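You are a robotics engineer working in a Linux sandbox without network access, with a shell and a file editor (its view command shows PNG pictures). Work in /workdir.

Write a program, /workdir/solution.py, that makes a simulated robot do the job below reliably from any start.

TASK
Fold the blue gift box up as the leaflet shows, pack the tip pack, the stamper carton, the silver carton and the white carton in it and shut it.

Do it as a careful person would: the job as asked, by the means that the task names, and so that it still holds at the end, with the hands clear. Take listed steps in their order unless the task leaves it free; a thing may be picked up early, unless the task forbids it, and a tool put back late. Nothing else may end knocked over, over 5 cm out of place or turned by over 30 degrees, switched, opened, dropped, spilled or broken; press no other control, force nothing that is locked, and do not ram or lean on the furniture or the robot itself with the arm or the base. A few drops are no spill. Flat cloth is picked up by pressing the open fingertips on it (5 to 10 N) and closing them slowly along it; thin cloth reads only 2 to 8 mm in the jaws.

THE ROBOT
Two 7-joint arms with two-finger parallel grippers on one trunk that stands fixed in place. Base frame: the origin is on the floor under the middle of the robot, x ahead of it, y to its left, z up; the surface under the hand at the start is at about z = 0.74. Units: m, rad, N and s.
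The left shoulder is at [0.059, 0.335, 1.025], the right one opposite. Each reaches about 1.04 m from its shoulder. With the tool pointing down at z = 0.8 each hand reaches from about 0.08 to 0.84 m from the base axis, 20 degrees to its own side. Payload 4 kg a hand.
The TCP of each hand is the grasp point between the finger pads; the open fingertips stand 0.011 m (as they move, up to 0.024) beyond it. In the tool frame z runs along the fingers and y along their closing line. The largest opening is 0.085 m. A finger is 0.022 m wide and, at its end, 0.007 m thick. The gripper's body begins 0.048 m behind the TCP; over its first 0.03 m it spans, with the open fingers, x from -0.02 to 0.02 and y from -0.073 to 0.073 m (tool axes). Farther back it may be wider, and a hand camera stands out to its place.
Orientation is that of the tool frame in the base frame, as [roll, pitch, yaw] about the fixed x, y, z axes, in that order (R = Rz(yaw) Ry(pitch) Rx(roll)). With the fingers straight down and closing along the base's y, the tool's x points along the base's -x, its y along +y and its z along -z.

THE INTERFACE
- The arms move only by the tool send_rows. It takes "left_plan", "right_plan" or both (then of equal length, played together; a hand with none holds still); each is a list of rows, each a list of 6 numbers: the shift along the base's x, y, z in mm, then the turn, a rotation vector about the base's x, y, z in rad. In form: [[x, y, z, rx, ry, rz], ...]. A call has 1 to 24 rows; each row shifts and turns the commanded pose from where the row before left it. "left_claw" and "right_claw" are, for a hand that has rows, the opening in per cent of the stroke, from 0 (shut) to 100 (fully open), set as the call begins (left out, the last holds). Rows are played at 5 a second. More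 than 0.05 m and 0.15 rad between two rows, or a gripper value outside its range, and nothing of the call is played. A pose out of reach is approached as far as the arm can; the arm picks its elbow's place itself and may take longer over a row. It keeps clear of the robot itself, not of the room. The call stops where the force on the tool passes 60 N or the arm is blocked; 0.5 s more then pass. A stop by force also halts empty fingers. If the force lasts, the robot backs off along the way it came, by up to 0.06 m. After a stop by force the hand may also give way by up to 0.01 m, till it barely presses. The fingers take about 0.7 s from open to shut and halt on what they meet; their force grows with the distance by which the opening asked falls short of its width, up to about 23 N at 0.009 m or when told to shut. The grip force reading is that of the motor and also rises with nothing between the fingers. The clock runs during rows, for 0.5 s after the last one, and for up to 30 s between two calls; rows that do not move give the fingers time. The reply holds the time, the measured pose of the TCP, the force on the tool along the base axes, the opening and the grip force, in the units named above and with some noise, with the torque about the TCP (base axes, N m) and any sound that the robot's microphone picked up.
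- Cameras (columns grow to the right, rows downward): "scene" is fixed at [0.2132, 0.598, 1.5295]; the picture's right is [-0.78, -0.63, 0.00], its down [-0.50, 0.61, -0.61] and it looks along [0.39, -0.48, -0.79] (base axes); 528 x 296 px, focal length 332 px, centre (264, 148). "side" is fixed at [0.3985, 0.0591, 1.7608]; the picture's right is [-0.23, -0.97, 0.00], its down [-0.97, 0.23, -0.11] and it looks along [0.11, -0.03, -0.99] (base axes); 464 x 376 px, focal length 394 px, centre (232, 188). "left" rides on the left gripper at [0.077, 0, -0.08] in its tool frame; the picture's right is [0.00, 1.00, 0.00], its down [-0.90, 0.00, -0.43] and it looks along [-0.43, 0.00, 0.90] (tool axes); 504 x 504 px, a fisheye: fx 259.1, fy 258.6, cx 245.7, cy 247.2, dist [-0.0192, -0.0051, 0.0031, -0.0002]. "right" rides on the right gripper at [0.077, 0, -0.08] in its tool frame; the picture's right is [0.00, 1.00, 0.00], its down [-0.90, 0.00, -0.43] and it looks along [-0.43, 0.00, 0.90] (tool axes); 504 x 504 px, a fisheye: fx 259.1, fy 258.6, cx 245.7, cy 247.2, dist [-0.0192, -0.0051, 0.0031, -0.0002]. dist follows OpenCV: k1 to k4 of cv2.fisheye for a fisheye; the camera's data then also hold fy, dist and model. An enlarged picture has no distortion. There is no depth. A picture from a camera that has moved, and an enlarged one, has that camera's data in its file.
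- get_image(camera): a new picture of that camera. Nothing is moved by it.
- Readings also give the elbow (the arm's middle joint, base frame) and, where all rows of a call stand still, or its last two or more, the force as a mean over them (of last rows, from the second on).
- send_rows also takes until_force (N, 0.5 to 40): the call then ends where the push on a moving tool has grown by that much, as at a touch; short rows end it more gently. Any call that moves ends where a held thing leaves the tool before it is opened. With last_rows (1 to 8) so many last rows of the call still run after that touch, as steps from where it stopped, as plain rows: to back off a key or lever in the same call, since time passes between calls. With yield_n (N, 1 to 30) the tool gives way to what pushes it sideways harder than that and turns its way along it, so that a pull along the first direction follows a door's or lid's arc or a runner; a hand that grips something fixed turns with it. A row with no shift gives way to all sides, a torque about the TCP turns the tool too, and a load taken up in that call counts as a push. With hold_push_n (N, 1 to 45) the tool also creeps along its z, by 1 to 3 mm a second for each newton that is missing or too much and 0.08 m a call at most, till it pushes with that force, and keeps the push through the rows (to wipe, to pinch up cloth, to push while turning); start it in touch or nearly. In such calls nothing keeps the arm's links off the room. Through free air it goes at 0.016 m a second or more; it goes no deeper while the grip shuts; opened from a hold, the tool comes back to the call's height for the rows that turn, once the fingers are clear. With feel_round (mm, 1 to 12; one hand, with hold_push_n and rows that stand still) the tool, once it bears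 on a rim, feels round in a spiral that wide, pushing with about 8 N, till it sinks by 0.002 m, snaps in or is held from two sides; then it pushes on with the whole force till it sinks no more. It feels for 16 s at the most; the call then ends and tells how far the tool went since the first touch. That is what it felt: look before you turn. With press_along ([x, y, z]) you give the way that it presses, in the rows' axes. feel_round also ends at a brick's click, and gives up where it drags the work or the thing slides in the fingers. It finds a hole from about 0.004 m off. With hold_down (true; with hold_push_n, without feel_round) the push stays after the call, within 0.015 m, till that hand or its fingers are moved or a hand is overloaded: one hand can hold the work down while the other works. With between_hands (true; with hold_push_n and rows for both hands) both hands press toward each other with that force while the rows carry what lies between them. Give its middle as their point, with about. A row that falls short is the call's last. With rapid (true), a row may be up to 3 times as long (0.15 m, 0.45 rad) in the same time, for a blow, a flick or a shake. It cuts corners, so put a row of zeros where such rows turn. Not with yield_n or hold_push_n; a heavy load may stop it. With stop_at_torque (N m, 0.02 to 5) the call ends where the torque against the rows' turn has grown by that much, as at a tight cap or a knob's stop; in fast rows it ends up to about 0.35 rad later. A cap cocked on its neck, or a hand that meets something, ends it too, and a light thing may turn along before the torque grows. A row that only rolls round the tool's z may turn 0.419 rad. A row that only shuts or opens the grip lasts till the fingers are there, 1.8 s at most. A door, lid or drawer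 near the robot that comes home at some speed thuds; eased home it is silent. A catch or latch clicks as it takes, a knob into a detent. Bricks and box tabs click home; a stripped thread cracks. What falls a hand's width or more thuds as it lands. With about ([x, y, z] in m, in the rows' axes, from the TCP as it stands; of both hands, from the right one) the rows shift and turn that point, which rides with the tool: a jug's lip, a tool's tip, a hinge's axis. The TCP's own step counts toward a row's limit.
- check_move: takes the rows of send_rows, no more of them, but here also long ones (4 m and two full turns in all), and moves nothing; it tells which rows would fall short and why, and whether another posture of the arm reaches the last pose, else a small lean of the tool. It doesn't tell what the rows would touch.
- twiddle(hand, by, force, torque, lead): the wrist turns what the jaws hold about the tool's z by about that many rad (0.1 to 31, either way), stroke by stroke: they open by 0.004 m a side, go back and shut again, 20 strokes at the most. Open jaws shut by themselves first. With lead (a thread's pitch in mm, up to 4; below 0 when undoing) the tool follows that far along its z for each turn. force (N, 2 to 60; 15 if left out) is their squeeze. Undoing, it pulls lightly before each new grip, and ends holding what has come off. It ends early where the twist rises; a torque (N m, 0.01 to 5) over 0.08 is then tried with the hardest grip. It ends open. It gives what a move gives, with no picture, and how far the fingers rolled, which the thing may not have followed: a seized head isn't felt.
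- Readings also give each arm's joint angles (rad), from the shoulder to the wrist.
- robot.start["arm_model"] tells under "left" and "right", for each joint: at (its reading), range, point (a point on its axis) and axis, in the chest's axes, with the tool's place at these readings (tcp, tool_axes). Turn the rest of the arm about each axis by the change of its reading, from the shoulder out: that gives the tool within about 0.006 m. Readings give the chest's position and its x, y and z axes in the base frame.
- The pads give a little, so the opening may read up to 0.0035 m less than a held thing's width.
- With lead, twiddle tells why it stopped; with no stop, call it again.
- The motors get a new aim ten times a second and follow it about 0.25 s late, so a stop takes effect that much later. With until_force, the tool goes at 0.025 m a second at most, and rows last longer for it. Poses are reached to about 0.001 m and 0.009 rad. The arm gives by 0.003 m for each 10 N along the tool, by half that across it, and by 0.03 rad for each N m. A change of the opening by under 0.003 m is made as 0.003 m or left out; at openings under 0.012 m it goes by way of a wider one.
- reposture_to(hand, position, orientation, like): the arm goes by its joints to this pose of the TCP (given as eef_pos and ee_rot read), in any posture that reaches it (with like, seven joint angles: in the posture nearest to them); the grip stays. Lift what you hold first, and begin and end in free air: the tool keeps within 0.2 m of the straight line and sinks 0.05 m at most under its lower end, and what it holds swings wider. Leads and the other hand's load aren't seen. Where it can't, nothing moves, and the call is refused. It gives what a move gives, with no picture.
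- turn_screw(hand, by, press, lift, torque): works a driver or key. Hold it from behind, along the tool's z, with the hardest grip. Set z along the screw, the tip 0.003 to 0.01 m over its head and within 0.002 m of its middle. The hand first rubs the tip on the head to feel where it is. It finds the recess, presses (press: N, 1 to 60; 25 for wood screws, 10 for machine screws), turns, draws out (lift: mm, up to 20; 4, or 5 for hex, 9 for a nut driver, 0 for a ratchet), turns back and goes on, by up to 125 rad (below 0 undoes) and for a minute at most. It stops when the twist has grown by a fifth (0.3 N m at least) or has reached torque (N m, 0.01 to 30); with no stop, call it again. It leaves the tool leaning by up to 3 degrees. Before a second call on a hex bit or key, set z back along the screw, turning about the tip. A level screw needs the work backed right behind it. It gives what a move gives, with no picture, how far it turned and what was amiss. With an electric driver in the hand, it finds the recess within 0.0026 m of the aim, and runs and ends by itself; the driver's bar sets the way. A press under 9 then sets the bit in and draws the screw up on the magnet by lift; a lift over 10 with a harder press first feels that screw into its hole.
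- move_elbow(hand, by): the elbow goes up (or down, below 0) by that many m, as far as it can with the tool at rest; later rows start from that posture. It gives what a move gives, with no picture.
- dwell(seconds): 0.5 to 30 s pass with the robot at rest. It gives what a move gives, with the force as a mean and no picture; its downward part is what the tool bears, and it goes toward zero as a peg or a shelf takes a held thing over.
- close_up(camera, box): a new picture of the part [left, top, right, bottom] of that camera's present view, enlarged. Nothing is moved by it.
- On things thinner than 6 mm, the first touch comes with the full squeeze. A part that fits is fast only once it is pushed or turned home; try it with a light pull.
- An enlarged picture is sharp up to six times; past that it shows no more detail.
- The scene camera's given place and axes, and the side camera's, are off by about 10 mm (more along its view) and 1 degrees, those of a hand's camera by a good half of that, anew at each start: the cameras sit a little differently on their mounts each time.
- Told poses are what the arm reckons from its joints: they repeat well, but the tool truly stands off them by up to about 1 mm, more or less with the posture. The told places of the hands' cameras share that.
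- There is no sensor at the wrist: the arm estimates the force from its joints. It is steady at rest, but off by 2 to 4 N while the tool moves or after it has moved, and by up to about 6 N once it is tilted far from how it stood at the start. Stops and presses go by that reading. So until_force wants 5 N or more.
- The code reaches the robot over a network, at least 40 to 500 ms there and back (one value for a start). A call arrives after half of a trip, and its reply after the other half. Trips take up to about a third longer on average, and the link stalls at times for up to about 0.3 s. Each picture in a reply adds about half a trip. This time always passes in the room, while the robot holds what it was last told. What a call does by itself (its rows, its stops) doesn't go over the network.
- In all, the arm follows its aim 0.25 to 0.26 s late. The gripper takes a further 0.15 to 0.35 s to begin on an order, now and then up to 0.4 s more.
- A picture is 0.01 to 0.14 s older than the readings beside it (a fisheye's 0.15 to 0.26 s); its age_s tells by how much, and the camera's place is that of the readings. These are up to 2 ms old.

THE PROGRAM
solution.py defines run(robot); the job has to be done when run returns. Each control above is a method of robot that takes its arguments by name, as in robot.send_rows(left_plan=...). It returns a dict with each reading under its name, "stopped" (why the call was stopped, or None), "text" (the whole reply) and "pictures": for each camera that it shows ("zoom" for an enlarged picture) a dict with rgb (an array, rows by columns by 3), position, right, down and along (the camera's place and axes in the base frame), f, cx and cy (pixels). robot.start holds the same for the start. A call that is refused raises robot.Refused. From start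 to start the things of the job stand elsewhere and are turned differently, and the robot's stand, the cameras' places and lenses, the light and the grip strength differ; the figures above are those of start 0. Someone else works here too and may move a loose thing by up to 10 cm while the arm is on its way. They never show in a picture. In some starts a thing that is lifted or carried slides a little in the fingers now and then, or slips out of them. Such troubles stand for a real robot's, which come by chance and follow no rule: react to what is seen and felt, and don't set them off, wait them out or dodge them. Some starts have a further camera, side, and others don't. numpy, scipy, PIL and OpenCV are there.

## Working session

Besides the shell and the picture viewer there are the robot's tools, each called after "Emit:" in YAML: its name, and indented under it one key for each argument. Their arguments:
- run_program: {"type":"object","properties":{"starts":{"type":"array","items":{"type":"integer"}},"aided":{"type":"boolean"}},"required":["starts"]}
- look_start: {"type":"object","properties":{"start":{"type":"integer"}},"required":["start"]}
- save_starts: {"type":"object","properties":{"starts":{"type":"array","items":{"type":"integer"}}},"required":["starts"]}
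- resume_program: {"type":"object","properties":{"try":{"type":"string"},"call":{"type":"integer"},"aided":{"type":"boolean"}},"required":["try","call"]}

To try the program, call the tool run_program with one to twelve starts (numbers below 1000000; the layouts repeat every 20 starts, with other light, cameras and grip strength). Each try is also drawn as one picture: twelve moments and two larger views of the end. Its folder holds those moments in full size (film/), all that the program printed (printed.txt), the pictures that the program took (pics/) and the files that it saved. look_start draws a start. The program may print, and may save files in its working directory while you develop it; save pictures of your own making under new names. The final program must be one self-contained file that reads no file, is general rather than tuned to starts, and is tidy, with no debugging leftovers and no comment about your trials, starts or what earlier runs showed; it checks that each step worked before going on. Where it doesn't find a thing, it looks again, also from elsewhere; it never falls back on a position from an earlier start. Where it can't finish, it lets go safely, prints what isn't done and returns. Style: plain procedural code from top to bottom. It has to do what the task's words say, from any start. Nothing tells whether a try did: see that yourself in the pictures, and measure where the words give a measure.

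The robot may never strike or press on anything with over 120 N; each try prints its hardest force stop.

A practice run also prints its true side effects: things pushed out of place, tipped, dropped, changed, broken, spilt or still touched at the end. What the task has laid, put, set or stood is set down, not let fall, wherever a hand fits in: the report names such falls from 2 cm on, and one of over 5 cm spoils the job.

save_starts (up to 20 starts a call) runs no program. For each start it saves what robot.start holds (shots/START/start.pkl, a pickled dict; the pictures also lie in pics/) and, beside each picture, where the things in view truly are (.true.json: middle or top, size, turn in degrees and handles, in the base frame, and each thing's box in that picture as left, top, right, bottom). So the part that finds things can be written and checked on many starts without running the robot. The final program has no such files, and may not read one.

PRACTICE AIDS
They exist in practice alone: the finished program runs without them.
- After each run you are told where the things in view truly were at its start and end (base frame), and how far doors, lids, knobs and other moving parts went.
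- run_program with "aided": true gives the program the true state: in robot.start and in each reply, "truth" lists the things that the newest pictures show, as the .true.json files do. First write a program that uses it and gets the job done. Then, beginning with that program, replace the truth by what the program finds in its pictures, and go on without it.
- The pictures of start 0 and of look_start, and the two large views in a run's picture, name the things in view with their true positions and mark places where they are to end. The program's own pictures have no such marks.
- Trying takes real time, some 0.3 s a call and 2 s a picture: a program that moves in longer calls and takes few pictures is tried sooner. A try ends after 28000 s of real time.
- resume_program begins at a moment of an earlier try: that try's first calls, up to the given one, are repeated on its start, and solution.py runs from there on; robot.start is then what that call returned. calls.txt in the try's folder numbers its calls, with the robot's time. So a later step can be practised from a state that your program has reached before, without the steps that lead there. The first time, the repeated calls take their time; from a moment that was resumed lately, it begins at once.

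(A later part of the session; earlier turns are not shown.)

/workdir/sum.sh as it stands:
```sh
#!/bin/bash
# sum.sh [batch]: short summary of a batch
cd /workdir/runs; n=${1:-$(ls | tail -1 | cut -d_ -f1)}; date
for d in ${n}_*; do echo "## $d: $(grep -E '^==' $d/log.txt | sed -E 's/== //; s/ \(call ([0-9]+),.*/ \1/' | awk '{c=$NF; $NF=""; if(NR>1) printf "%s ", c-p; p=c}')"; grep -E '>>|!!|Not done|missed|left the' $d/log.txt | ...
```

Emit:
run_program:
  starts: [30,32,23,25,28,31,34,37]
  aided: true

```text
start 30: the program ran to its end; ended at 816 s after 434 calls; force stops 0; side effects: none; picture: runs/058_start30/film.png
truly, at the start (base frame, m): blue gift box middle [0.562, 0.174, 0.741], turned 28.0 degrees; tip pack middle [0.603, -0.08, 0.756], turned -154.0 degrees; blue gift box inside top [0.561, 0.176, 0.743], turned 28.0 degrees; stamper carton middle [0.638, -0.144, 0.76], turned -151.0 degrees; silver carton middle [0.67, -0.203, 0.759], turned -153.0 degrees; white carton middle [0.701, -0.259, 0.759], turned -152.0 degrees; blue gift box back wall middle [0.519, 0.254, 0.741], turned to -0.0 degrees (shut 90.0, open 0.0); blue gift box left side middle [0.469, 0.124, 0.741], turned to -0.0 degrees (shut 90.0, open 0.0); blue gift box left back ear middle [0.426, 0.204, 0.741], turned to 0.0 degrees (shut 90.0, open 0.0); blue gift box front wall middle [0.605, 0.094, 0.741], turned to -0.0 degrees (shut 90.0, open 0.0); blue gift box lid middle [0.478, 0.329, 0.741], turned to -0.0 degrees (shut 90.0, open 0.0); blue gift box left front ear middle [0.513, 0.043, 0.741], turned to -0.0 degrees (shut 90.0, open 0.0); blue gift box right side middle [0.655, 0.224, 0.741], turned to -0.0 degrees (shut 90.0, open 0.0);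 blue gift box left lid wing middle [0.393, 0.287, 0.741], turned to 0.0 degrees (shut 90.0, open 0.0); blue gift box right back ear middle [0.612, 0.303, 0.741], turned to 0.0 degrees (shut 90.0, open 0.0); blue gift box wall top middle [0.618, 0.07, 0.741], turned to -0.0 degrees (shut 90.0, open 0.0)
truly, at the end (base frame, m): blue gift box middle [0.509, 0.167, 0.741], turned -9.0 degrees; tip pack middle [0.491, 0.174, 0.751], turned -99.0 degrees; blue gift box inside top [0.509, 0.169, 0.743], turned -9.0 degrees; stamper carton middle [0.532, 0.165, 0.755], turned -100.0 degrees; silver carton middle [0.455, 0.176, 0.754], turned -99.0 degrees; white carton middle [0.565, 0.156, 0.754], turned -99.0 degrees; blue gift box wall top middle [0.499, 0.104, 0.789], turned to 92.4 degrees (shut 90.0, open 0.0); blue gift box lid middle [0.51, 0.174, 0.79], turned to 92.3 degrees (shut 90.0, open 0.0); blue gift box lid flap middle [0.5, 0.112, 0.771], turned to 87.2 degrees (shut 90.0, open 0.0); blue gift box front wall middle [0.498, 0.101, 0.766], turned to 89.4 degrees (shut 90.0, open 0.0); blue gift box inner wall middle [0.5, 0.108, 0.766], turned to 86.8 degrees (shut 90.0, open 0.0); blue gift box left front ear middle [0.447, 0.113, 0.766], turned to 89.6 degrees (shut 90.0, open 0.0); blue gift box right front ear middle [0.551, 0.096, 0.766], turned to 89.6 degrees (shut 90.0, open 0.0); blue gift box left lid wing middle [0.434, 0.183, 0.772], turned to 90.3 degrees (shut 90.0, open 0.0); blue gift box right lid wing middle [0.586, 0.159, 0.772], turned to 88.4 degrees (shut 90.0, open 0.0); blue gift box left side middle [0.429, 0.18, 0.766], turned to 89.6 degrees (shut 90.0, open 0.0)
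truly, parts that move: blue gift box back wall turns from 90 (shut) to 0 (open) degrees: -0 at the start, -0.8 to 90.5 on the way, 87.3 at the end; blue gift box left side turns from 90 (shut) to 0 (open) degrees: -0 at the start, -0 to 146.2 on the way, 89.6 at the end; blue gift box left back ear turns from 90 (shut) to 0 (open) degrees: 0 at the start, -27.2 to 149.5 on the way, 89.4 at the end; blue gift box front wall turns from 90 (shut) to 0 (open) degrees: -0 at the start, -0.2 to 90.6 on the way, 89.4 at the end; blue gift box lid turns from 90 (shut) to 0 (open) degrees: -0 at the start, -1.4 to 92.3 on the way, 92.3 at the end; blue gift box left front ear turns from 90 (shut) to 0 (open) degrees: -0 at the start, -27.3 to 145.4 on the way, 89.6 at the end; blue gift box right side turns from 90 (shut) to 0 (open) degrees: -0 at the start, -0 to 144.9 on the way, 89.5 at the end; blue gift box left lid wing turns from 90 (shut) to 0 (open) degrees: 0 at the start, 0 to 156.5 on the way, 90.3 at the end
The box is folded, packed and shut.

start 32: the program ran to its end; ended at 826 s after 436 calls; force stops 0; side effects: none; picture: runs/058_start32/film.png
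truly, at the start (base frame, m): blue gift box middle [0.468, 0.068, 0.741], turned -98.0 degrees; tip pack middle [0.527, -0.117, 0.756], turned 163.0 degrees; blue gift box inside top [0.47, 0.068, 0.743], turned -98.0 degrees; stamper carton middle [0.51, -0.188, 0.76], turned 166.0 degrees; silver carton middle [0.494, -0.254, 0.759], turned 164.0 degrees; white carton middle [0.479, -0.316, 0.759], turned 165.0 degrees; cream parts board middle [0.502, -0.219, 0.744], turned 166.0 degrees; blue gift box front wall middle [0.378, 0.081, 0.741], turned to -0.0 degrees (shut 90.0, open 0.0); blue gift box left side middle [0.483, 0.173, 0.741], turned to -0.0 degrees (shut 90.0, open 0.0); blue gift box wall top middle [0.351, 0.085, 0.741], turned to -0.0 degrees (shut 90.0, open 0.0); blue gift box back wall middle [0.558, 0.055, 0.741], turned to -0.0 degrees (shut 90.0, open 0.0); blue gift box left front ear middle [0.392, 0.186, 0.741], turned to -0.0 degrees (shut 90.0, open 0.0); blue gift box right side middle [0.453, -0.036, 0.741], turned to -0.0 degrees (shut 90.0, open 0.0); blue gift box inner wall middle [0.324, 0.089, 0.741], turned to -0.0 degrees (shut 90.0, open 0.0); blue gift box right front ear middle [0.362, -0.023, 0.741], turned to -0.0 degrees (shut 90.0, open 0.0); blue gift box left back ear middle [0.572, 0.16, 0.741], turned to 0.0 degrees (shut 90.0, open 0.0)
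truly, at the end (base frame, m): blue gift box middle [0.501, 0.171, 0.741], turned -9.0 degrees; tip pack middle [0.483, 0.179, 0.751], turned -99.0 degrees; stamper carton middle [0.524, 0.169, 0.755], turned -100.0 degrees; silver carton middle [0.446, 0.18, 0.754], turned -100.0 degrees; white carton middle [0.557, 0.162, 0.754], turned -100.0 degrees; blue gift box wall top middle [0.49, 0.108, 0.789], turned to 92.5 degrees (shut 90.0, open 0.0); blue gift box lid middle [0.502, 0.178, 0.791], turned to 91.4 degrees (shut 90.0, open 0.0); blue gift box lid flap middle [0.492, 0.116, 0.773], turned to 88.0 degrees (shut 90.0, open 0.0); blue gift box front wall middle [0.49, 0.105, 0.766], turned to 89.4 degrees (shut 90.0, open 0.0); blue gift box inner wall middle [0.491, 0.112, 0.766], turned to 86.7 degrees (shut 90.0, open 0.0); blue gift box left front ear middle [0.439, 0.117, 0.766], turned to 89.6 degrees (shut 90.0, open 0.0); blue gift box right front ear middle [0.542, 0.1, 0.766], turned to 89.6 degrees (shut 90.0, open 0.0); blue gift box left lid wing middle [0.425, 0.187, 0.773], turned to 89.1 degrees (shut 90.0, open 0.0); blue gift box right lid wing middle [0.577, 0.162, 0.773], turned to 89.9 degrees (shut 90.0, open 0.0); blue gift box left side middle [0.42, 0.184, 0.766], turned to 89.5 degrees (shut 90.0, open 0.0); blue gift box right side middle [0.581, 0.158, 0.766], turned to 89.5 degrees (shut 90.0, open 0.0)
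truly, parts that move: blue gift box front wall turns from 90 (shut) to 0 (open) degrees: -0 at the start, -0.2 to 90.6 on the way, 89.4 at the end; blue gift box left side turns from 90 (shut) to 0 (open) degrees: -0 at the start, -0 to 143.2 on the way, 89.5 at the end; blue gift box wall top turns from 90 (shut) to 0 (open) degrees: -0 at the start, -1.9 to 94.8 on the way, 92.5 at the end; blue gift box back wall turns from 90 (shut) to 0 (open) degrees: -0 at the start, -0.8 to 90.5 on the way, 87.2 at the end; blue gift box left front ear turns from 90 (shut) to 0 (open) degrees: -0 at the start, -19 to 142.6 on the way, 89.6 at the end; blue gift box right side turns from 90 (shut) to 0 (open) degrees: -0 at the start, -0 to 142.7 on the way, 89.5 at the end; blue gift box inner wall turns from 90 (shut) to 0 (open) degrees: -0 at the start, -0 to 125.8 on the way, 86.7 at the end; blue gift box right front ear turns from 90 (shut) to 0 (open) degrees: -0 at the start, -17.5 to 145.3 on the way, 89.6 at the end
The box is folded, packed and shut.

start 23: the program ran to its end; ended at 872 s after 434 calls; force stops 0; side effects: none; picture: runs/058_start23/film.png
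truly, at the start (base frame, m): blue gift box middle [0.437, 0.119, 0.741], turned -67.0 degrees; tip pack middle [0.661, -0.232, 0.756], turned 62.0 degrees; blue gift box inside top [0.439, 0.12, 0.743], turned -67.0 degrees; stamper carton middle [0.595, -0.202, 0.76], turned 65.0 degrees; silver carton middle [0.533, -0.173, 0.759], turned 63.0 degrees; white carton middle [0.475, -0.146, 0.759], turned 64.0 degrees; cream parts board middle [0.566, -0.188, 0.744], turned 65.0 degrees; blue gift box back wall middle [0.521, 0.154, 0.741], turned to -0.0 degrees (shut 90.0, open 0.0); blue gift box front wall middle [0.353, 0.084, 0.741], turned to -0.0 degrees (shut 90.0, open 0.0); blue gift box left side middle [0.396, 0.217, 0.741], turned to -0.0 degrees (shut 90.0, open 0.0); blue gift box right side middle [0.477, 0.021, 0.741], turned to -0.0 degrees (shut 90.0, open 0.0); blue gift box wall top middle [0.328, 0.074, 0.741], turned to -0.0 degrees (shut 90.0, open 0.0); blue gift box left back ear middle [0.48, 0.251, 0.741], turned to 0.0 degrees (shut 90.0, open 0.0); blue gift box right back ear middle [0.561, 0.056, 0.741], turned to 0.0 degrees (shut 90.0, open 0.0); blue gift box left front ear middle [0.311, 0.181, 0.741], turned to -0.0 degrees (shut 90.0, open 0.0); blue gift box right front ear middle [0.392, -0.014, 0.741], turned to -0.0 degrees (shut 90.0, open 0.0)
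truly, at the end (base frame, m): blue gift box middle [0.498, 0.164, 0.741], turned -9.0 degrees; tip pack middle [0.48, 0.17, 0.751], turned 81.0 degrees; blue gift box inside top [0.498, 0.165, 0.743], turned -9.0 degrees; stamper carton middle [0.522, 0.162, 0.755], turned 81.0 degrees; silver carton middle [0.444, 0.172, 0.754], turned 81.0 degrees; white carton middle [0.555, 0.155, 0.754], turned 81.0 degrees; blue gift box wall top middle [0.488, 0.101, 0.789], turned to 92.1 degrees (shut 90.0, open 0.0); blue gift box lid middle [0.499, 0.171, 0.791], turned to 91.5 degrees (shut 90.0, open 0.0); blue gift box lid flap middle [0.489, 0.109, 0.772], turned to 87.9 degrees (shut 90.0, open 0.0); blue gift box front wall middle [0.488, 0.098, 0.766], turned to 89.4 degrees (shut 90.0, open 0.0); blue gift box inner wall middle [0.489, 0.105, 0.766], turned to 87.0 degrees (shut 90.0, open 0.0); blue gift box left front ear middle [0.436, 0.109, 0.766], turned to 89.6 degrees (shut 90.0, open 0.0); blue gift box right front ear middle [0.54, 0.093, 0.766], turned to 89.6 degrees (shut 90.0, open 0.0); blue gift box left lid wing middle [0.423, 0.179, 0.773], turned to 90.5 degrees (shut 90.0, open 0.0); blue gift box right lid wing middle [0.575, 0.156, 0.773], turned to 87.7 degrees (shut 90.0, open 0.0); blue gift box left side middle [0.417, 0.176, 0.766], turned to 89.5 degrees (shut 90.0, open 0.0)
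truly, parts that move: blue gift box back wall turns from 90 (shut) to 0 (open) degrees: -0 at the start, -0.7 to 90.5 on the way, 87.3 at the end; blue gift box front wall turns from 90 (shut) to 0 (open) degrees: -0 at the start, -0.2 to 90.6 on the way, 89.4 at the end; blue gift box left side turns from 90 (shut) to 0 (open) degrees: -0 at the start, -0 to 145.2 on the way, 89.5 at the end; blue gift box right side turns from 90 (shut) to 0 (open) degrees: -0 at the start, -0 to 142.5 on the way, 89.5 at the end; blue gift box wall top turns from 90 (shut) to 0 (open) degrees: -0 at the start, -2 to 94.5 on the way, 92.1 at the end; blue gift box left back ear turns from 90 (shut) to 0 (open) degrees: 0 at the start, -24.5 to 146 on the way, 89.4 at the end; blue gift box right back ear turns from 90 (shut) to 0 (open) degrees: 0 at the start, -17 to 145.7 on the way, 89.4 at the end; blue gift box left front ear turns from 90 (shut) to 0 (open) degrees: -0 at the start, -24.6 to 144.4 on the way, 89.6 at the end
The box is folded, packed and shut.

start 25: the program ran to its end; ended at 968 s after 511 calls; force stops 0; side effects: none; picture: runs/058_start25/film.png
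truly, at the start (base frame, m): blue gift box middle [0.457, 0.0, 0.741], turned -39.0 degrees; tip pack middle [0.306, -0.205, 0.756], turned -146.0 degrees; blue gift box inside top [0.458, 0.001, 0.743], turned -39.0 degrees; stamper carton middle [0.349, -0.263, 0.76], turned -143.0 degrees; silver carton middle [0.39, -0.317, 0.759], turned -145.0 degrees; white carton middle [0.428, -0.369, 0.759], turned -144.0 degrees; blue gift box front wall middle [0.4, -0.07, 0.741], turned to -0.0 degrees (shut 90.0, open 0.0); blue gift box left front ear middle [0.317, -0.005, 0.741], turned to -0.0 degrees (shut 90.0, open 0.0); blue gift box wall top middle [0.382, -0.092, 0.741], turned to -0.0 degrees (shut 90.0, open 0.0); blue gift box left side middle [0.375, 0.067, 0.741], turned to -0.0 degrees (shut 90.0, open 0.0); blue gift box inner wall middle [0.365, -0.112, 0.741], turned to 0.0 degrees (shut 90.0, open 0.0); blue gift box right front ear middle [0.48, -0.138, 0.741], turned to -0.0 degrees (shut 90.0, open 0.0); blue gift box back wall middle [0.514, 0.07, 0.741], turned to -0.0 degrees (shut 90.0, open 0.0); blue gift box left back ear middle [0.432, 0.137, 0.741], turned to 0.0 degrees (shut 90.0, open 0.0); blue gift box right side middle [0.539, -0.067, 0.741], turned to -0.0 degrees (shut 90.0, open 0.0); blue gift box right back ear middle [0.596, 0.003, 0.741], turned to 0.0 degrees (shut 90.0, open 0.0)
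truly, at the end (base frame, m): blue gift box middle [0.506, 0.162, 0.741], turned -9.0 degrees; tip pack middle [0.476, 0.134, 0.774], turned -100.0 degrees; blue gift box inside top [0.507, 0.164, 0.743], turned -9.0 degrees; stamper carton middle [0.349, -0.263, 0.76], turned -143.0 degrees; silver carton middle [0.39, -0.317, 0.759], turned -145.0 degrees; white carton middle [0.428, -0.369, 0.759], turned -144.0 degrees; blue gift box lid flap middle [0.542, 0.375, 0.847], turned to 56.1 degrees (shut 90.0, open 0.0); blue gift box lid middle [0.533, 0.322, 0.797], turned to 0.4 degrees (shut 90.0, open 0.0); blue gift box right lid wing middle [0.607, 0.303, 0.813], turned to 90.6 degrees (shut 90.0, open 0.0); blue gift box left lid wing middle [0.456, 0.328, 0.813], turned to 90.2 degrees (shut 90.0, open 0.0); cream parts board middle [0.368, -0.289, 0.744], turned -143.0 degrees; blue gift box back wall middle [0.521, 0.249, 0.754], turned to 29.9 degrees (shut 90.0, open 0.0); blue gift box right back ear middle [0.571, 0.219, 0.766], turned to 83.9 degrees (shut 90.0, open 0.0); blue gift box left back ear middle [0.463, 0.236, 0.766], turned to 84.8 degrees (shut 90.0, open 0.0); blue gift box right side middle [0.587, 0.149, 0.766], turned to 89.5 degrees (shut 90.0, open 0.0); blue gift box left side middle [0.426, 0.176, 0.766], turned to 89.5 degrees (shut 90.0, open 0.0)
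truly, parts that move: blue gift box front wall turns from 90 (shut) to 0 (open) degrees: -0 at the start, -0.2 to 90.6 on the way, 89.4 at the end; blue gift box left front ear turns from 90 (shut) to 0 (open) degrees: -0 at the start, -20.6 to 143.9 on the way, 89.6 at the end; blue gift box wall top turns from 90 (shut) to 0 (open) degrees: -0 at the start, -1.5 to 94.6 on the way, 92.6 at the end; blue gift box left side turns from 90 (shut) to 0 (open) degrees: -0 at the start, -0 to 143.8 on the way, 89.5 at the end; blue gift box inner wall turns from 90 (shut) to 0 (open) degrees: 0 at the start, 0 to 123 on the way, 86.5 at the end; blue gift box right front ear turns from 90 (shut) to 0 (open) degrees: -0 at the start, -27.9 to 143.3 on the way, 89.6 at the end; blue gift box back wall turns from 90 (shut) to 0 (open) degrees: -0 at the start, -0.7 to 85.7 on the way, 29.9 at the end; blue gift box left back ear turns from 90 (shut) to 0 (open) degrees: 0 at the start, -20.6 to 147.3 on the way, 84.8 at the end
Packing the tip pack: the tip pack isn't to be seen
Packing the tip pack: the tip pack isn't to be seen
Packing the tip pack: a move was stopped: stopped in row 23 (right hand): the arm was blocked (upper arm on something outside); the commanded pose is now the measured one
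Packing the tip pack: a move was stopped: stopped in row 22 (right hand): the arm was blocked (upper arm on something outside); the commanded pose is now the measured one
Packing the tip pack: a move was stopped: stopped in row 21 (right hand): the arm was blocked (upper arm on something outside); the commanded pose is now the measured one
Not done: packing it, shutting it (the tip pack doesn't lie in the box).

start 28: the program ran to its end; ended at 844 s after 433 calls; force stops 0; side effects: none; picture: runs/058_start28/film.png
truly, at the start (base frame, m): blue gift box middle [0.369, 0.127, 0.741], turned -73.0 degrees; tip pack middle [0.58, -0.152, 0.756], turned 90.0 degrees; blue gift box inside top [0.371, 0.127, 0.743], turned -73.0 degrees; stamper carton middle [0.507, -0.155, 0.76], turned 93.0 degrees; silver carton middle [0.439, -0.158, 0.759], turned 91.0 degrees; white carton middle [0.375, -0.161, 0.759], turned 92.0 degrees; cream parts board middle [0.475, -0.157, 0.744], turned 93.0 degrees; blue gift box lid middle [0.538, 0.178, 0.741], turned to -0.0 degrees (shut 90.0, open 0.0); blue gift box back wall middle [0.456, 0.153, 0.741], turned to -0.0 degrees (shut 90.0, open 0.0); blue gift box left lid wing middle [0.513, 0.269, 0.741], turned to 0.0 degrees (shut 90.0, open 0.0); blue gift box left back ear middle [0.425, 0.254, 0.741], turned to 0.0 degrees (shut 90.0, open 0.0); blue gift box lid flap middle [0.616, 0.201, 0.741], turned to -0.0 degrees (shut 90.0, open 0.0); blue gift box right lid wing middle [0.568, 0.087, 0.741], turned to 0.0 degrees (shut 90.0, open 0.0); blue gift box right back ear middle [0.486, 0.052, 0.741], turned to 0.0 degrees (shut 90.0, open 0.0); blue gift box left side middle [0.339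, 0.228, 0.741], turned to -0.0 degrees (shut 90.0, open 0.0); blue gift box right side middle [0.4, 0.026, 0.741], turned to -0.0 degrees (shut 90.0, open 0.0)
truly, at the end (base frame, m): blue gift box middle [0.497, 0.166, 0.741], turned -9.0 degrees; tip pack middle [0.479, 0.173, 0.751], turned 81.0 degrees; blue gift box inside top [0.497, 0.167, 0.743], turned -9.0 degrees; stamper carton middle [0.519, 0.165, 0.755], turned 81.0 degrees; silver carton middle [0.441, 0.174, 0.754], turned 81.0 degrees; white carton middle [0.552, 0.156, 0.754], turned 81.0 degrees; blue gift box wall top middle [0.487, 0.103, 0.789], turned to 92.8 degrees (shut 90.0, open 0.0); blue gift box lid middle [0.498, 0.173, 0.791], turned to 91.2 degrees (shut 90.0, open 0.0); blue gift box lid flap middle [0.489, 0.111, 0.773], turned to 88.1 degrees (shut 90.0, open 0.0); blue gift box front wall middle [0.487, 0.1, 0.766], turned to 89.4 degrees (shut 90.0, open 0.0); blue gift box inner wall middle [0.488, 0.107, 0.766], turned to 86.4 degrees (shut 90.0, open 0.0); blue gift box left front ear middle [0.436, 0.111, 0.766], turned to 89.6 degrees (shut 90.0, open 0.0); blue gift box right front ear middle [0.539, 0.095, 0.766], turned to 89.6 degrees (shut 90.0, open 0.0); blue gift box left lid wing middle [0.422, 0.181, 0.773], turned to 90.1 degrees (shut 90.0, open 0.0); blue gift box right lid wing middle [0.574, 0.158, 0.773], turned to 89.0 degrees (shut 90.0, open 0.0); blue gift box left side middle [0.416, 0.178, 0.766], turned to 89.5 degrees (shut 90.0, open 0.0)
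truly, parts that move: blue gift box lid turns from 90 (shut) to 0 (open) degrees: -0 at the start, -1.1 to 91.3 on the way, 91.2 at the end; blue gift box back wall turns from 90 (shut) to 0 (open) degrees: -0 at the start, -0.8 to 90.5 on the way, 87.2 at the end; blue gift box left lid wing turns from 90 (shut) to 0 (open) degrees: 0 at the start, 0 to 155.6 on the way, 90.1 at the end; blue gift box left back ear turns from 90 (shut) to 0 (open) degrees: 0 at the start, -27.9 to 146.7 on the way, 89.4 at the end; blue gift box lid flap turns from 90 (shut) to 0 (open) degrees: -0 at the start, -0 to 107.5 on the way, 88.1 at the end; blue gift box right lid wing turns from 90 (shut) to 0 (open) degrees: 0 at the start, 0 to 154.1 on the way, 89 at the end; blue gift box right back ear turns from 90 (shut) to 0 (open) degrees: 0 at the start, -17.8 to 144.3 on the way, 89.4 at the end; blue gift box left side turns from 90 (shut) to 0 (open) degrees: -0 at the start, -0 to 146.7 on the way, 89.5 at the end
The box is folded, packed and shut.

start 31: the program ran to its end; ended at 770 s after 443 calls; force stops 0; side effects: none; picture: runs/058_start31/film.png
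truly, at the start (base frame, m): blue gift box middle [0.465, 0.175, 0.741], turned -132.0 degrees; tip pack middle [0.352, -0.18, 0.756], turned -76.0 degrees; blue gift box inside top [0.466, 0.174, 0.743], turned -132.0 degrees; stamper carton middle [0.422, -0.159, 0.76], turned -73.0 degrees; silver carton middle [0.487, -0.14, 0.759], turned -75.0 degrees; white carton middle [0.548, -0.121, 0.759], turned -74.0 degrees; blue gift box back wall middle [0.532, 0.115, 0.741], turned to -0.0 degrees (shut 90.0, open 0.0); blue gift box left side middle [0.535, 0.254, 0.741], turned to -0.0 degrees (shut 90.0, open 0.0); blue gift box left back ear middle [0.602, 0.194, 0.741], turned to 0.0 degrees (shut 90.0, open 0.0); cream parts board middle [0.452, -0.15, 0.744], turned -73.0 degrees; blue gift box front wall middle [0.397, 0.236, 0.741], turned to -0.0 degrees (shut 90.0, open 0.0); blue gift box left front ear middle [0.466, 0.316, 0.741], turned to -0.0 degrees (shut 90.0, open 0.0); blue gift box right side middle [0.394, 0.097, 0.741], turned to -0.0 degrees (shut 90.0, open 0.0); blue gift box lid middle [0.596, 0.058, 0.741], turned to -0.0 degrees (shut 90.0, open 0.0); blue gift box right back ear middle [0.462, 0.037, 0.741], turned to 0.0 degrees (shut 90.0, open 0.0); blue gift box wall top middle [0.376, 0.254, 0.741], turned to -0.0 degrees (shut 90.0, open 0.0)
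truly, at the end (base frame, m): blue gift box middle [0.501, 0.171, 0.741], turned -9.0 degrees; tip pack middle [0.481, 0.181, 0.751], turned -99.0 degrees; blue gift box inside top [0.501, 0.173, 0.743], turned -9.0 degrees; stamper carton middle [0.523, 0.17, 0.755], turned -98.0 degrees; silver carton middle [0.445, 0.181, 0.754], turned -98.0 degrees; white carton middle [0.557, 0.165, 0.754], turned -98.0 degrees; blue gift box wall top middle [0.491, 0.108, 0.789], turned to 92.4 degrees (shut 90.0, open 0.0); blue gift box lid middle [0.502, 0.178, 0.79], turned to 92.1 degrees (shut 90.0, open 0.0); blue gift box lid flap middle [0.492, 0.116, 0.771], turned to 87.4 degrees (shut 90.0, open 0.0); blue gift box front wall middle [0.491, 0.105, 0.766], turned to 89.4 degrees (shut 90.0, open 0.0); blue gift box inner wall middle [0.492, 0.112, 0.766], turned to 86.8 degrees (shut 90.0, open 0.0); blue gift box left front ear middle [0.439, 0.116, 0.766], turned to 89.6 degrees (shut 90.0, open 0.0); blue gift box right front ear middle [0.543, 0.1, 0.766], turned to 89.6 degrees (shut 90.0, open 0.0); blue gift box left lid wing middle [0.425, 0.187, 0.772], turned to 88.8 degrees (shut 90.0, open 0.0); blue gift box right lid wing middle [0.578, 0.164, 0.772], turned to 89.0 degrees (shut 90.0, open 0.0); blue gift box left side middle [0.42, 0.183, 0.766], turned to 89.5 degrees (shut 90.0, open 0.0)
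truly, parts that move: blue gift box back wall turns from 90 (shut) to 0 (open) degrees: -0 at the start, -0.8 to 90.5 on the way, 87.3 at the end; blue gift box left side turns from 90 (shut) to 0 (open) degrees: -0 at the start, -0 to 147.6 on the way, 89.5 at the end; blue gift box left back ear turns from 90 (shut) to 0 (open) degrees: 0 at the start, -30.1 to 148.1 on the way, 89.4 at the end; blue gift box front wall turns from 90 (shut) to 0 (open) degrees: -0 at the start, -0.2 to 90.7 on the way, 89.4 at the end; blue gift box left front ear turns from 90 (shut) to 0 (open) degrees: -0 at the start, -30.2 to 143.2 on the way, 89.6 at the end; blue gift box right side turns from 90 (shut) to 0 (open) degrees: -0 at the start, -0 to 147.2 on the way, 89.5 at the end; blue gift box lid turns from 90 (shut) to 0 (open) degrees: -0 at the start, -0.5 to 92.1 on the way, 92.1 at the end; blue gift box right back ear turns from 90 (shut) to 0 (open) degrees: 0 at the start, -28.9 to 143.2 on the way, 89.4 at the end
The box is folded, packed and shut.

start 34: the program ran to its end; ended at 786 s after 441 calls; force stops 0; side effects: none; picture: runs/058_start34/film.png
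truly, at the start (base frame, m): blue gift box middle [0.389, 0.149, 0.741], turned -55.0 degrees; tip pack middle [0.437, -0.114, 0.756], turned -118.0 degrees; blue gift box inside top [0.391, 0.15, 0.743], turned -55.0 degrees; stamper carton middle [0.504, -0.145, 0.76], turned -115.0 degrees; silver carton middle [0.565, -0.173, 0.759], turned -117.0 degrees; white carton middle [0.623, -0.2, 0.759], turned -116.0 degrees; blue gift box back wall middle [0.464, 0.201, 0.741], turned to -0.0 degrees (shut 90.0, open 0.0); blue gift box lid middle [0.534, 0.25, 0.741], turned to -0.0 degrees (shut 90.0, open 0.0); blue gift box right back ear middle [0.524, 0.114, 0.741], turned to 0.0 degrees (shut 90.0, open 0.0); blue gift box right lid wing middle [0.591, 0.174, 0.741], turned to 0.0 degrees (shut 90.0, open 0.0); blue gift box right side middle [0.45, 0.062, 0.741], turned to -0.0 degrees (shut 90.0, open 0.0); blue gift box lid flap middle [0.601, 0.296, 0.741], turned to -0.0 degrees (shut 90.0, open 0.0); blue gift box left lid wing middle [0.482, 0.329, 0.741], turned to 0.0 degrees (shut 90.0, open 0.0); blue gift box left back ear middle [0.403, 0.287, 0.741], turned to 0.0 degrees (shut 90.0, open 0.0); blue gift box left side middle [0.329, 0.236, 0.741], turned to -0.0 degrees (shut 90.0, open 0.0); blue gift box front wall middle [0.315, 0.097, 0.741], turned to -0.0 degrees (shut 90.0, open 0.0)
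truly, at the end (base frame, m): blue gift box middle [0.492, 0.167, 0.741], turned -11.0 degrees; tip pack middle [0.474, 0.176, 0.751], turned -100.0 degrees; blue gift box inside top [0.492, 0.169, 0.743], turned -11.0 degrees; stamper carton middle [0.514, 0.165, 0.755], turned -101.0 degrees; silver carton middle [0.436, 0.177, 0.754], turned -101.0 degrees; white carton middle [0.547, 0.155, 0.754], turned -100.0 degrees; blue gift box wall top middle [0.48, 0.105, 0.789], turned to 92.5 degrees (shut 90.0, open 0.0); blue gift box lid flap middle [0.481, 0.113, 0.773], turned to 88.1 degrees (shut 90.0, open 0.0); blue gift box lid middle [0.493, 0.175, 0.791], turned to 91.2 degrees (shut 90.0, open 0.0); blue gift box front wall middle [0.479, 0.102, 0.766], turned to 89.4 degrees (shut 90.0, open 0.0); blue gift box inner wall middle [0.48, 0.109, 0.766], turned to 86.7 degrees (shut 90.0, open 0.0); blue gift box right front ear middle [0.531, 0.095, 0.766], turned to 89.6 degrees (shut 90.0, open 0.0); blue gift box left front ear middle [0.428, 0.115, 0.766], turned to 89.6 degrees (shut 90.0, open 0.0); blue gift box right lid wing middle [0.569, 0.157, 0.773], turned to 88.4 degrees (shut 90.0, open 0.0); blue gift box left lid wing middle [0.416, 0.186, 0.773], turned to 88.5 degrees (shut 90.0, open 0.0); blue gift box right side middle [0.572, 0.152, 0.766], turned to 89.6 degrees (shut 90.0, open 0.0)
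truly, parts that move: blue gift box back wall turns from 90 (shut) to 0 (open) degrees: -0 at the start, -5.7 to 90.5 on the way, 87.2 at the end; blue gift box lid turns from 90 (shut) to 0 (open) degrees: -0 at the start, -1 to 91.2 on the way, 91.2 at the end; blue gift box right back ear turns from 90 (shut) to 0 (open) degrees: 0 at the start, -20.2 to 144.8 on the way, 89.4 at the end; blue gift box right lid wing turns from 90 (shut) to 0 (open) degrees: 0 at the start, 0 to 153.4 on the way, 88.4 at the end; blue gift box right side turns from 90 (shut) to 0 (open) degrees: -0 at the start, -0 to 143.6 on the way, 89.6 at the end; blue gift box lid flap turns from 90 (shut) to 0 (open) degrees: -0 at the start, -0 to 108.7 on the way, 88.1 at the end; blue gift box left lid wing turns from 90 (shut) to 0 (open) degrees: 0 at the start, 0 to 153.6 on the way, 88.5 at the end; blue gift box left back ear turns from 90 (shut) to 0 (open) degrees: 0 at the start, -17 to 145.5 on the way, 89.4 at the end
The box is folded, packed and shut.

start 37: the program ran to its end; ended at 907 s after 433 calls; force stops 0; side effects: none; picture: runs/058_start37/film.png
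truly, at the start (base frame, m): blue gift box middle [0.548, 0.192, 0.741], turned -64.0 degrees; tip pack middle [0.437, -0.15, 0.756], turned -76.0 degrees; blue gift box inside top [0.549, 0.193, 0.743], turned -64.0 degrees; stamper carton middle [0.507, -0.129, 0.76], turned -73.0 degrees; silver carton middle [0.572, -0.109, 0.759], turned -75.0 degrees; white carton middle [0.633, -0.09, 0.759], turned -74.0 degrees; blue gift box left side middle [0.502, 0.287, 0.741], turned to -0.0 degrees (shut 90.0, open 0.0); blue gift box left front ear middle [0.419, 0.247, 0.741], turned to -0.0 degrees (shut 90.0, open 0.0); blue gift box front wall middle [0.466, 0.153, 0.741], turned to -0.0 degrees (shut 90.0, open 0.0); blue gift box wall top middle [0.441, 0.141, 0.741], turned to -0.0 degrees (shut 90.0, open 0.0); blue gift box left back ear middle [0.583, 0.326, 0.741], turned to 0.0 degrees (shut 90.0, open 0.0); blue gift box inner wall middle [0.417, 0.129, 0.741], turned to 0.0 degrees (shut 90.0, open 0.0); blue gift box back wall middle [0.63, 0.232, 0.741], turned to -0.0 degrees (shut 90.0, open 0.0); cream parts board middle [0.537, -0.119, 0.744], turned -73.0 degrees; blue gift box right side middle [0.594, 0.097, 0.741], turned to -0.0 degrees (shut 90.0, open 0.0); blue gift box right front ear middle [0.51, 0.057, 0.741], turned to -0.0 degrees (shut 90.0, open 0.0)
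truly, at the end (base frame, m): blue gift box middle [0.502, 0.175, 0.741], turned -9.0 degrees; tip pack middle [0.482, 0.182, 0.751], turned -99.0 degrees; blue gift box inside top [0.502, 0.176, 0.743], turned -9.0 degrees; stamper carton middle [0.524, 0.173, 0.755], turned -99.0 degrees; silver carton middle [0.446, 0.183, 0.754], turned -99.0 degrees; white carton middle [0.557, 0.165, 0.754], turned -99.0 degrees; blue gift box wall top middle [0.492, 0.112, 0.789], turned to 92.4 degrees (shut 90.0, open 0.0); blue gift box lid middle [0.503, 0.182, 0.791], turned to 91.0 degrees (shut 90.0, open 0.0); blue gift box lid flap middle [0.494, 0.12, 0.774], turned to 88.3 degrees (shut 90.0, open 0.0); blue gift box front wall middle [0.492, 0.108, 0.766], turned to 89.4 degrees (shut 90.0, open 0.0); blue gift box inner wall middle [0.493, 0.116, 0.766], turned to 86.7 degrees (shut 90.0, open 0.0); blue gift box left front ear middle [0.441, 0.12, 0.766], turned to 89.6 degrees (shut 90.0, open 0.0); blue gift box right front ear middle [0.544, 0.104, 0.766], turned to 89.6 degrees (shut 90.0, open 0.0); blue gift box left lid wing middle [0.427, 0.19, 0.774], turned to 89.8 degrees (shut 90.0, open 0.0); blue gift box right lid wing middle [0.579, 0.166, 0.774], turned to 88.2 degrees (shut 90.0, open 0.0); blue gift box left side middle [0.422, 0.187, 0.766], turned to 89.6 degrees (shut 90.0, open 0.0)
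truly, parts that move: blue gift box left side turns from 90 (shut) to 0 (open) degrees: -0 at the start, -0 to 144.3 on the way, 89.6 at the end; blue gift box left front ear turns from 90 (shut) to 0 (open) degrees: -0 at the start, -21.9 to 144.6 on the way, 89.6 at the end; blue gift box front wall turns from 90 (shut) to 0 (open) degrees: -0 at the start, -0.2 to 91.5 on the way, 89.4 at the end; blue gift box wall top turns from 90 (shut) to 0 (open) degrees: -0 at the start, -1.9 to 94.8 on the way, 92.4 at the end; blue gift box left back ear turns from 90 (shut) to 0 (open) degrees: 0 at the start, -21.9 to 147.7 on the way, 89.4 at the end; blue gift box inner wall turns from 90 (shut) to 0 (open) degrees: 0 at the start, 0 to 126.8 on the way, 86.7 at the end; blue gift box back wall turns from 90 (shut) to 0 (open) degrees: -0 at the start, -0.9 to 90.5 on the way, 87.2 at the end; blue gift box right side turns from 90 (shut) to 0 (open) degrees: -0 at the start, -0 to 143.8 on the way, 89.5 at the end
The box is folded, packed and shut.
```

```bash
cd /workdir; ./sum.sh; sed -n '/== pack_up/,$p' runs/058_start25/log.txt | cut -c1-200 | head -70
```

```text
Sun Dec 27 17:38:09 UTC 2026
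## 058_start23: 28 18 27 8 8 23 8 42 19 27 26 11 9 26 7 25 20 20 20 4 4 4 5 0 30 
      1    >> left hand out of reach, approached as far as the arm can: row 1
      1    >> right hand out of reach, approached as far as the arm can: row 1
871s   look [498.5 164.1  -8.9] [325, 173] box[-0.4 -0.2] -0.1 t0 LID=86/92
== end (call 434, 871s) elbow before -0.137
## 058_start25: 28 18 27 8 8 23 8 41 19 27 26 11 9 26 7 
      1    >> left hand out of reach, approached as far as the arm can: row 1
      1    >> right hand out of reach, approached as far as the arm can: row 1
      1 635s carried stopped in row 8 (right hand): the held thing left the tool; the commanded pose is now the measured one r:[-26.5   6.4  69. ] F[-1. -1.  0.] g58.1 |  box[-0.
      1 !! the tip pack isn't to be seen
      1    >> the right upper arm leant on something, up to 22 N
      1 !! the tip pack isn't to be seen
      1    >> the right upper arm leant on something, up to 36 N
      1    >> stops so far: 1
      1    >> stopped in row 23 (right hand): the arm was blocked (upper arm on something outside); the commanded pose is now the measured one
      1 !! a move was stopped: stopped in row 23 (right hand): the arm was blocked (upper arm on something outside); the commanded pose is now the measured one
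     19    >> stops so far: 1
      1    >> the right upper arm leant on something, up to 28 N
      1    >> stops so far: 2
      1    >> stopped in row 22 (right hand): the arm was blocked (upper arm on something outside); the commanded pose is now the measured one
      1 !! a move was stopped: stopped in row 22 (right hand): the arm was blocked (upper arm on something outside); the commanded pose is now the measured one
      1    >> the right upper arm leant on something, up to 14 N
      1    >> stops so far: 2
      1    >> the right upper arm leant on something, up to 13 N
      1    >> stops so far: 2
      1    >> the right upper arm leant on something, up to 13 N
      1    >> stops so far: 2
      1    >> the right upper arm leant on something, up to 13 N
      1    >> stops so far: 2
      1    >> the right upper arm leant on something, up to 13 N
      1    >> stops so far: 2
      1    >> the right upper arm leant on something, up to 13 N
     14    >> stops so far: 2
      1    >> the right upper arm leant on something, up to 25 N
      1    >> stops so far: 3
      1    >> stopped in row 21 (right hand): the arm was blocked (upper arm on something outside); the commanded pose is now the measured one
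      1 !! a move was stopped: stopped in row 21 (right hand): the arm was blocked (upper arm on something outside); the commanded pose is now the measured one
      5    >> stops so far: 3
      1 Not done: the tip pack doesn't lie in the box
      5    >> stops so far: 3
   >> stops so far: 3
   >> stops so far: 3
## 058_start28: 28 18 27 8 8 23 8 41 19 27 26 11 9 26 7 25 20 20 20 4 4 4 5 0 30 
      1    >> left hand out of reach, approached as far as the arm can: row 1
      1    >> right hand out of reach, approached as far as the arm can: row 1
844s   look [497.8 165.7  -8.7] [267, 182] box[-0.8  0.2] -0.3 t0 LID=86/91
== end (call 433, 844s) elbow before -0.1261
## 058_start30: 28 18 27 8 8 23 8 42 19 27 26 11 9 26 7 25 20 20 20 4 4 4 5 0 30 
      1    >> left hand out of reach, approached as far as the arm can: row 1
      1    >> right hand out of reach, approached as far as the arm can: row 1
816s   look [507.7 166.4  -9.7] [230, 181] box[1.2 0.8] 0.7 t0 LID=87/92
== end (call 434, 816s) elbow before -0.1591
## 058_start31: 29 18 27 8 8 23 8 41 19 27 26 11 9 26 7 25 20 20 29 4 4 4 5 0 30 
      1    >> left hand out of reach, approached as far as the arm can: row 1
      1    >> right hand out of reach, approached as far as the arm can: row 1
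770s   look [501.4 172.7  -8.3] [266, 202] box[-0.2 -1.7] -0.7 t0 LID=86/92
== end (call 443, 770s) elbow before -0.171
## 058_start32: 29 18 27 8 8 23 8 41 19 27 26 11 9 26 7 26 20 20 20 4 4 4 5 0 30 
      1    >> left hand out of reach, approached as far as the arm can: row 1
      1    >> right hand out of reach, approached as far as the arm can: row 1
825s   look [501.5 172.2  -9.2] [320, 192] box[-0.3 -1.3] 0.2 t0 LID=87/91
== end (call 436, 825s) elbow before -0.1879
## 058_start34: 28 18 27 8 16 23 8 41 19 27 26 11 9 26 7 25 20 20 20 4 4 4 5 0 30 
      1    >> left hand out of reach, approached as far as the arm can: row 1
      1    >> right hand out of reach, approached as far as the arm can: row 1
786s   look [491.8 166.8 -11. ] [185, 147] box[0.2 0.3] -0.0 t0 LID=90/91
== end (call 441, 786s) elbow before -0.167
## 058_start37: 28 18 27 8 8 23 8 41 19 27 26 11 9 26 7 25 20 20 20 4 4 4 5 0 30 
      1    >> left hand out of reach, approached as far as the arm can: row 1
      1    >> right hand out of reach, approached as far as the arm can: row 1
905s   look [502.  174.5  -8.8] [181, 118] box[-0.1  0.5] -0.2 t0 LID=90/91
== end (call 433, 905s) elbow before -0.1599
== pack_up (call 295, 582s) elbow before -0.1588
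592s   look [506.3 162.1  -9.7] [224, 220] box[-0.4  0.9] 0.7 t0 lbe=90/85 BW=31/30
== tip pack4.5 (call 302, 592s) elbow before -0.1568
   rough tip pack 0.66 [ 305.  -204.6  765.    35. ] err[-1.   0.4] z0 1 t0 uv[-135.8 -395.5   16. ]
   rough stamper carton 0.45 [ 349.6 -261.3  772.    35. ] err[0.6 1.7] z0 -2 t0 uv[ -83.7 -445.5   20. ]
   rough silver carton 0.37 [ 388.6 -317.   770.    35. ] err[-1.4 -0. ] z0 0 t0 uv[ -34.2 -491.8   19. ]
   rough white carton 0.41 [ 427.  -368.3  770.    35. ] err[-1.   0.7] z0 -1 t0 uv[  12.  -536.7   19. ]
   fit tip pack 0.71 0.49 0.20 0.25 [ 304.6 -204.9  765.    34. ] (70, 40, 17) err[-1.4  0.1] z0 0 t0 uv[-135.8 -395.5   16. ]
627s grip r:[-138.1 -395.    14.5] F[ 0. -1.  2.] g68.3 |  box[-0.4  0.9] 0.7 t0
628s carried None r:[-137.9 -394.9   48.2] F[-0. -1. -2.] g68.3 |  box[-0.4  0.9] 0.7 t0
632s carried None r:[ -26.6 -118.5   71.7] F[ 1. -1. -0.] g68.3 |  box[-0.4  0.9] 0.7 t0
632s   look [506.3 162.5  -9.6] [216, 67] box[-0.4  0.5] 0.6 t0 lbe=90/85
635s carried stopped in row 8 (right hand): the held thing left the tool; the commanded pose is now the measured one r:[-26.5   6.4  69. ] F[-1. -1.  0.] g58.1 |  box[-0.2 -0.5] 0.6 t0
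635s down r:[-26.5   6.4  69. ] F[-1. -1.  0.] g58.1 |  box[-0.2 -0.5] 0.6 t0
   fit tip pack 0.19 0.21 [478.2 146.4 759.8  83.4] (70, 40, 17) err[ 2.2 12.4] z-46 3 t47 uv[-25.2 -33.1  34. ]
   rough tip pack 0.25 [ 351.2 -260.2  765.    35. ] err[-124.8 -394.2] z-41 -45 t47 uv[-25.2 -33.1  34. ]
   fit tip pack 0.23 0.23 0.17 0.18 [ 331.2 -274.2  765.    31. ] (70, 40, 17) err[-144.8 -408.2] z-41 -49 t47 uv[-25.2 -33.1  34. ]
   rough tip pack 0.73 [468. 136. 765.   0.] err[-8.  2.] z-41 -80 t47 uv[-25.2 -33.1  34. ]
   fit tip pack 0.43 0.30 [466.5 139.5 759.8  -1. ] (70, 40, 17) err[-9.5  5.5] z-46 -81 t47 uv[-25.2 -33.1  34. ]
   rough tip pack 0.27 [ 351.4 -284.1  765.   125. ] err[-124.6 -418.1] z-41 45 t47 uv[-25.2 -33.1  34. ]
   fit tip pack 0.20 0.19 0.19 0.24 [ 371.3 -271.5  780.   126. ] (70, 17, 40) err[-104.7 -405.5] z-26 46 t47 uv[-25.2 -33.1  34. ]
   rough tip pack 0.45 [469.2 134.1 765.  160. ] err[-6.8  0.1] z-41 80 t47 uv[-25.2 -33.1  34. ]
   fit tip pack 0.39 0.33 [477.7 132.4 759.8 137. ] (70, 40, 17) err[ 1.7 -1.6] z-46 57 t47 uv[-25.2 -33.1  34. ]
!! the tip pack isn't to be seen
   fit tip pack 0.40 0.34 [479.2 133.  759.8 136. ] (70, 40, 17) err[ 3.2 -1. ] z-46 56 t47 uv[-25.2 -33.1  34. ]
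   rough tip pack 0.26 [ 351.2 -262.4  765.    30. ] err[-124.8 -396.4] z-41 -50 t47 uv[-25.2 -33.1  34. ]
   fit tip pack 0.23 0.22 0.20 0.21 [ 332.9 -276.4  765.    37. ] (70, 40, 17) err[-143.1 -410.4] z-41 -43 t47 uv[-25.2 -33.1  34. ]
   rough tip pack 0.74 [468. 136. 765.   0.] err[-8.  2.] z-41 -80 t47 uv[-25.2 -33.1  34. ]
   fit tip pack 0.42 0.32 [466.5 140.  759.8   0. ] (70, 40, 17) err[-9.5  6. ] z-46 -80 t47 uv[-25.2 -33.1  34. ]
   >> the right upper arm leant on something, up to 22 N
   rough tip pack 0.27 [ 351.4 -284.1  765.   125. ] err[-124.6 -418.1] z-41 45 t47 uv[-25.2 -33.1  34. ]
   fit tip pack 0.17 0.21 0.20 0.24 [ 371.7 -271.3  780.   128. ] (70, 17, 40) err[-104.3 -405.3] z-26 48 t47 uv[-25.2 -33.1  34. ]
   rough tip pack 0.49 [469.2 134.1 765.  160. ] err[-6.8  0.1] z-41 80 t47 uv[-25.2 -33.1  34. ]
   fit tip pack 0.41 0.34 [477.7 131.7 759.8 137. ] (70, 40, 17) err[ 1.7 -2.3] z-46 57 t47 uv[-25.2 -33.1  34. ]
!! the tip pack isn't to be seen
   fit tip pack 0.41 0.34 [478.  132.  759.8 138. ] (70, 40, 17) err[ 2. -2.] z-46 58 t47 uv[-25.2 -33.1  34. ]
   rough tip pack 0.26 [ 351.2 -260.2  765.    35. ] err[-124.8 -394.2] z-41 -45 t47 uv[-25.2 -33.1  34. ]
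   fit tip pack 0.23 0.24 0.18 0.18 [ 330.9 -275.6  757.    36. ] (70, 40, 17) err[-145.1 -409.6] z-49 -44 t47 uv[-25.2 -33.1  34. ]
   rough tip pack 0.73 [468. 136. 765.   0.] err[-8.  2.] z-41 -80 t47 uv[-25.2 -33.1  34. ]
   fit tip pack 0.44 0.31 [470.7 141.9 759.8 -19. ] (70, 40, 17) err[-5.3  7.9] z-46 81 t47 uv[-25.2 -33.1  34. ]
   >> the right upper arm leant on something, up to 36 N
   >> stops so far: 1
   >> stopped in row 23 (right hand): the arm was blocked (upper arm on something outside); the commanded pose is now the measured one
!! a move was stopped: stopped in row 23 (right hand): the arm was blocked (upper arm on something outside); the commanded pose is now the measured one
   >> stops so far: 1
   >> stops so far: 1
   >> stops so far: 1
   >> stops so far: 1
   >> stops so far: 1
   >> stops so far: 1
   >> stops so far: 1
   fit tip pack 0.45 0.32 [471.2 141.8 759.8 -19. ] (70, 40, 17) err[-4.8  7.8] z-46 81 t47 uv[-25.2 -33.1  34. ]
   >> stops so far: 1
   >> stops so far: 1
   >> stops so far: 1
   >> stops so far: 1
   rough tip pack 0.26 [ 351.2 -260.2  765.    35. ] err[-124.8 -394.2] z-41 -45 t47 uv[-25.2 -33.1  34. ]
   >> stops so far: 1
   >> stops so far: 1
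   fit tip pack 0.23 0.24 0.19 0.19 [ 330.9 -275.6  757.    36. ] (70, 40, 17) err[-145.1 -409.6] z-49 -44 t47 uv[-25.2 -33.1  34. ]
   >> stops so far: 1
   >> stops so far: 1
   >> stops so far: 1
   rough tip pack 0.73 [468. 136. 765.   0.] err[-8.  2.] z-41 -80 t47 uv[-25.2 -33.1  34. ]
   >> stops so far: 1
   >> stops so far: 1
   fit tip pack 0.42 0.32 [466.  140.  759.8   0. ] (70, 40, 17) err[-10.   6.] z-46 -80 t47 uv[-25.2 -33.1  34. ]
   >> stops so far: 1
   >> the right upper arm leant on something, up to 28 N
   >> stops so far: 2
```

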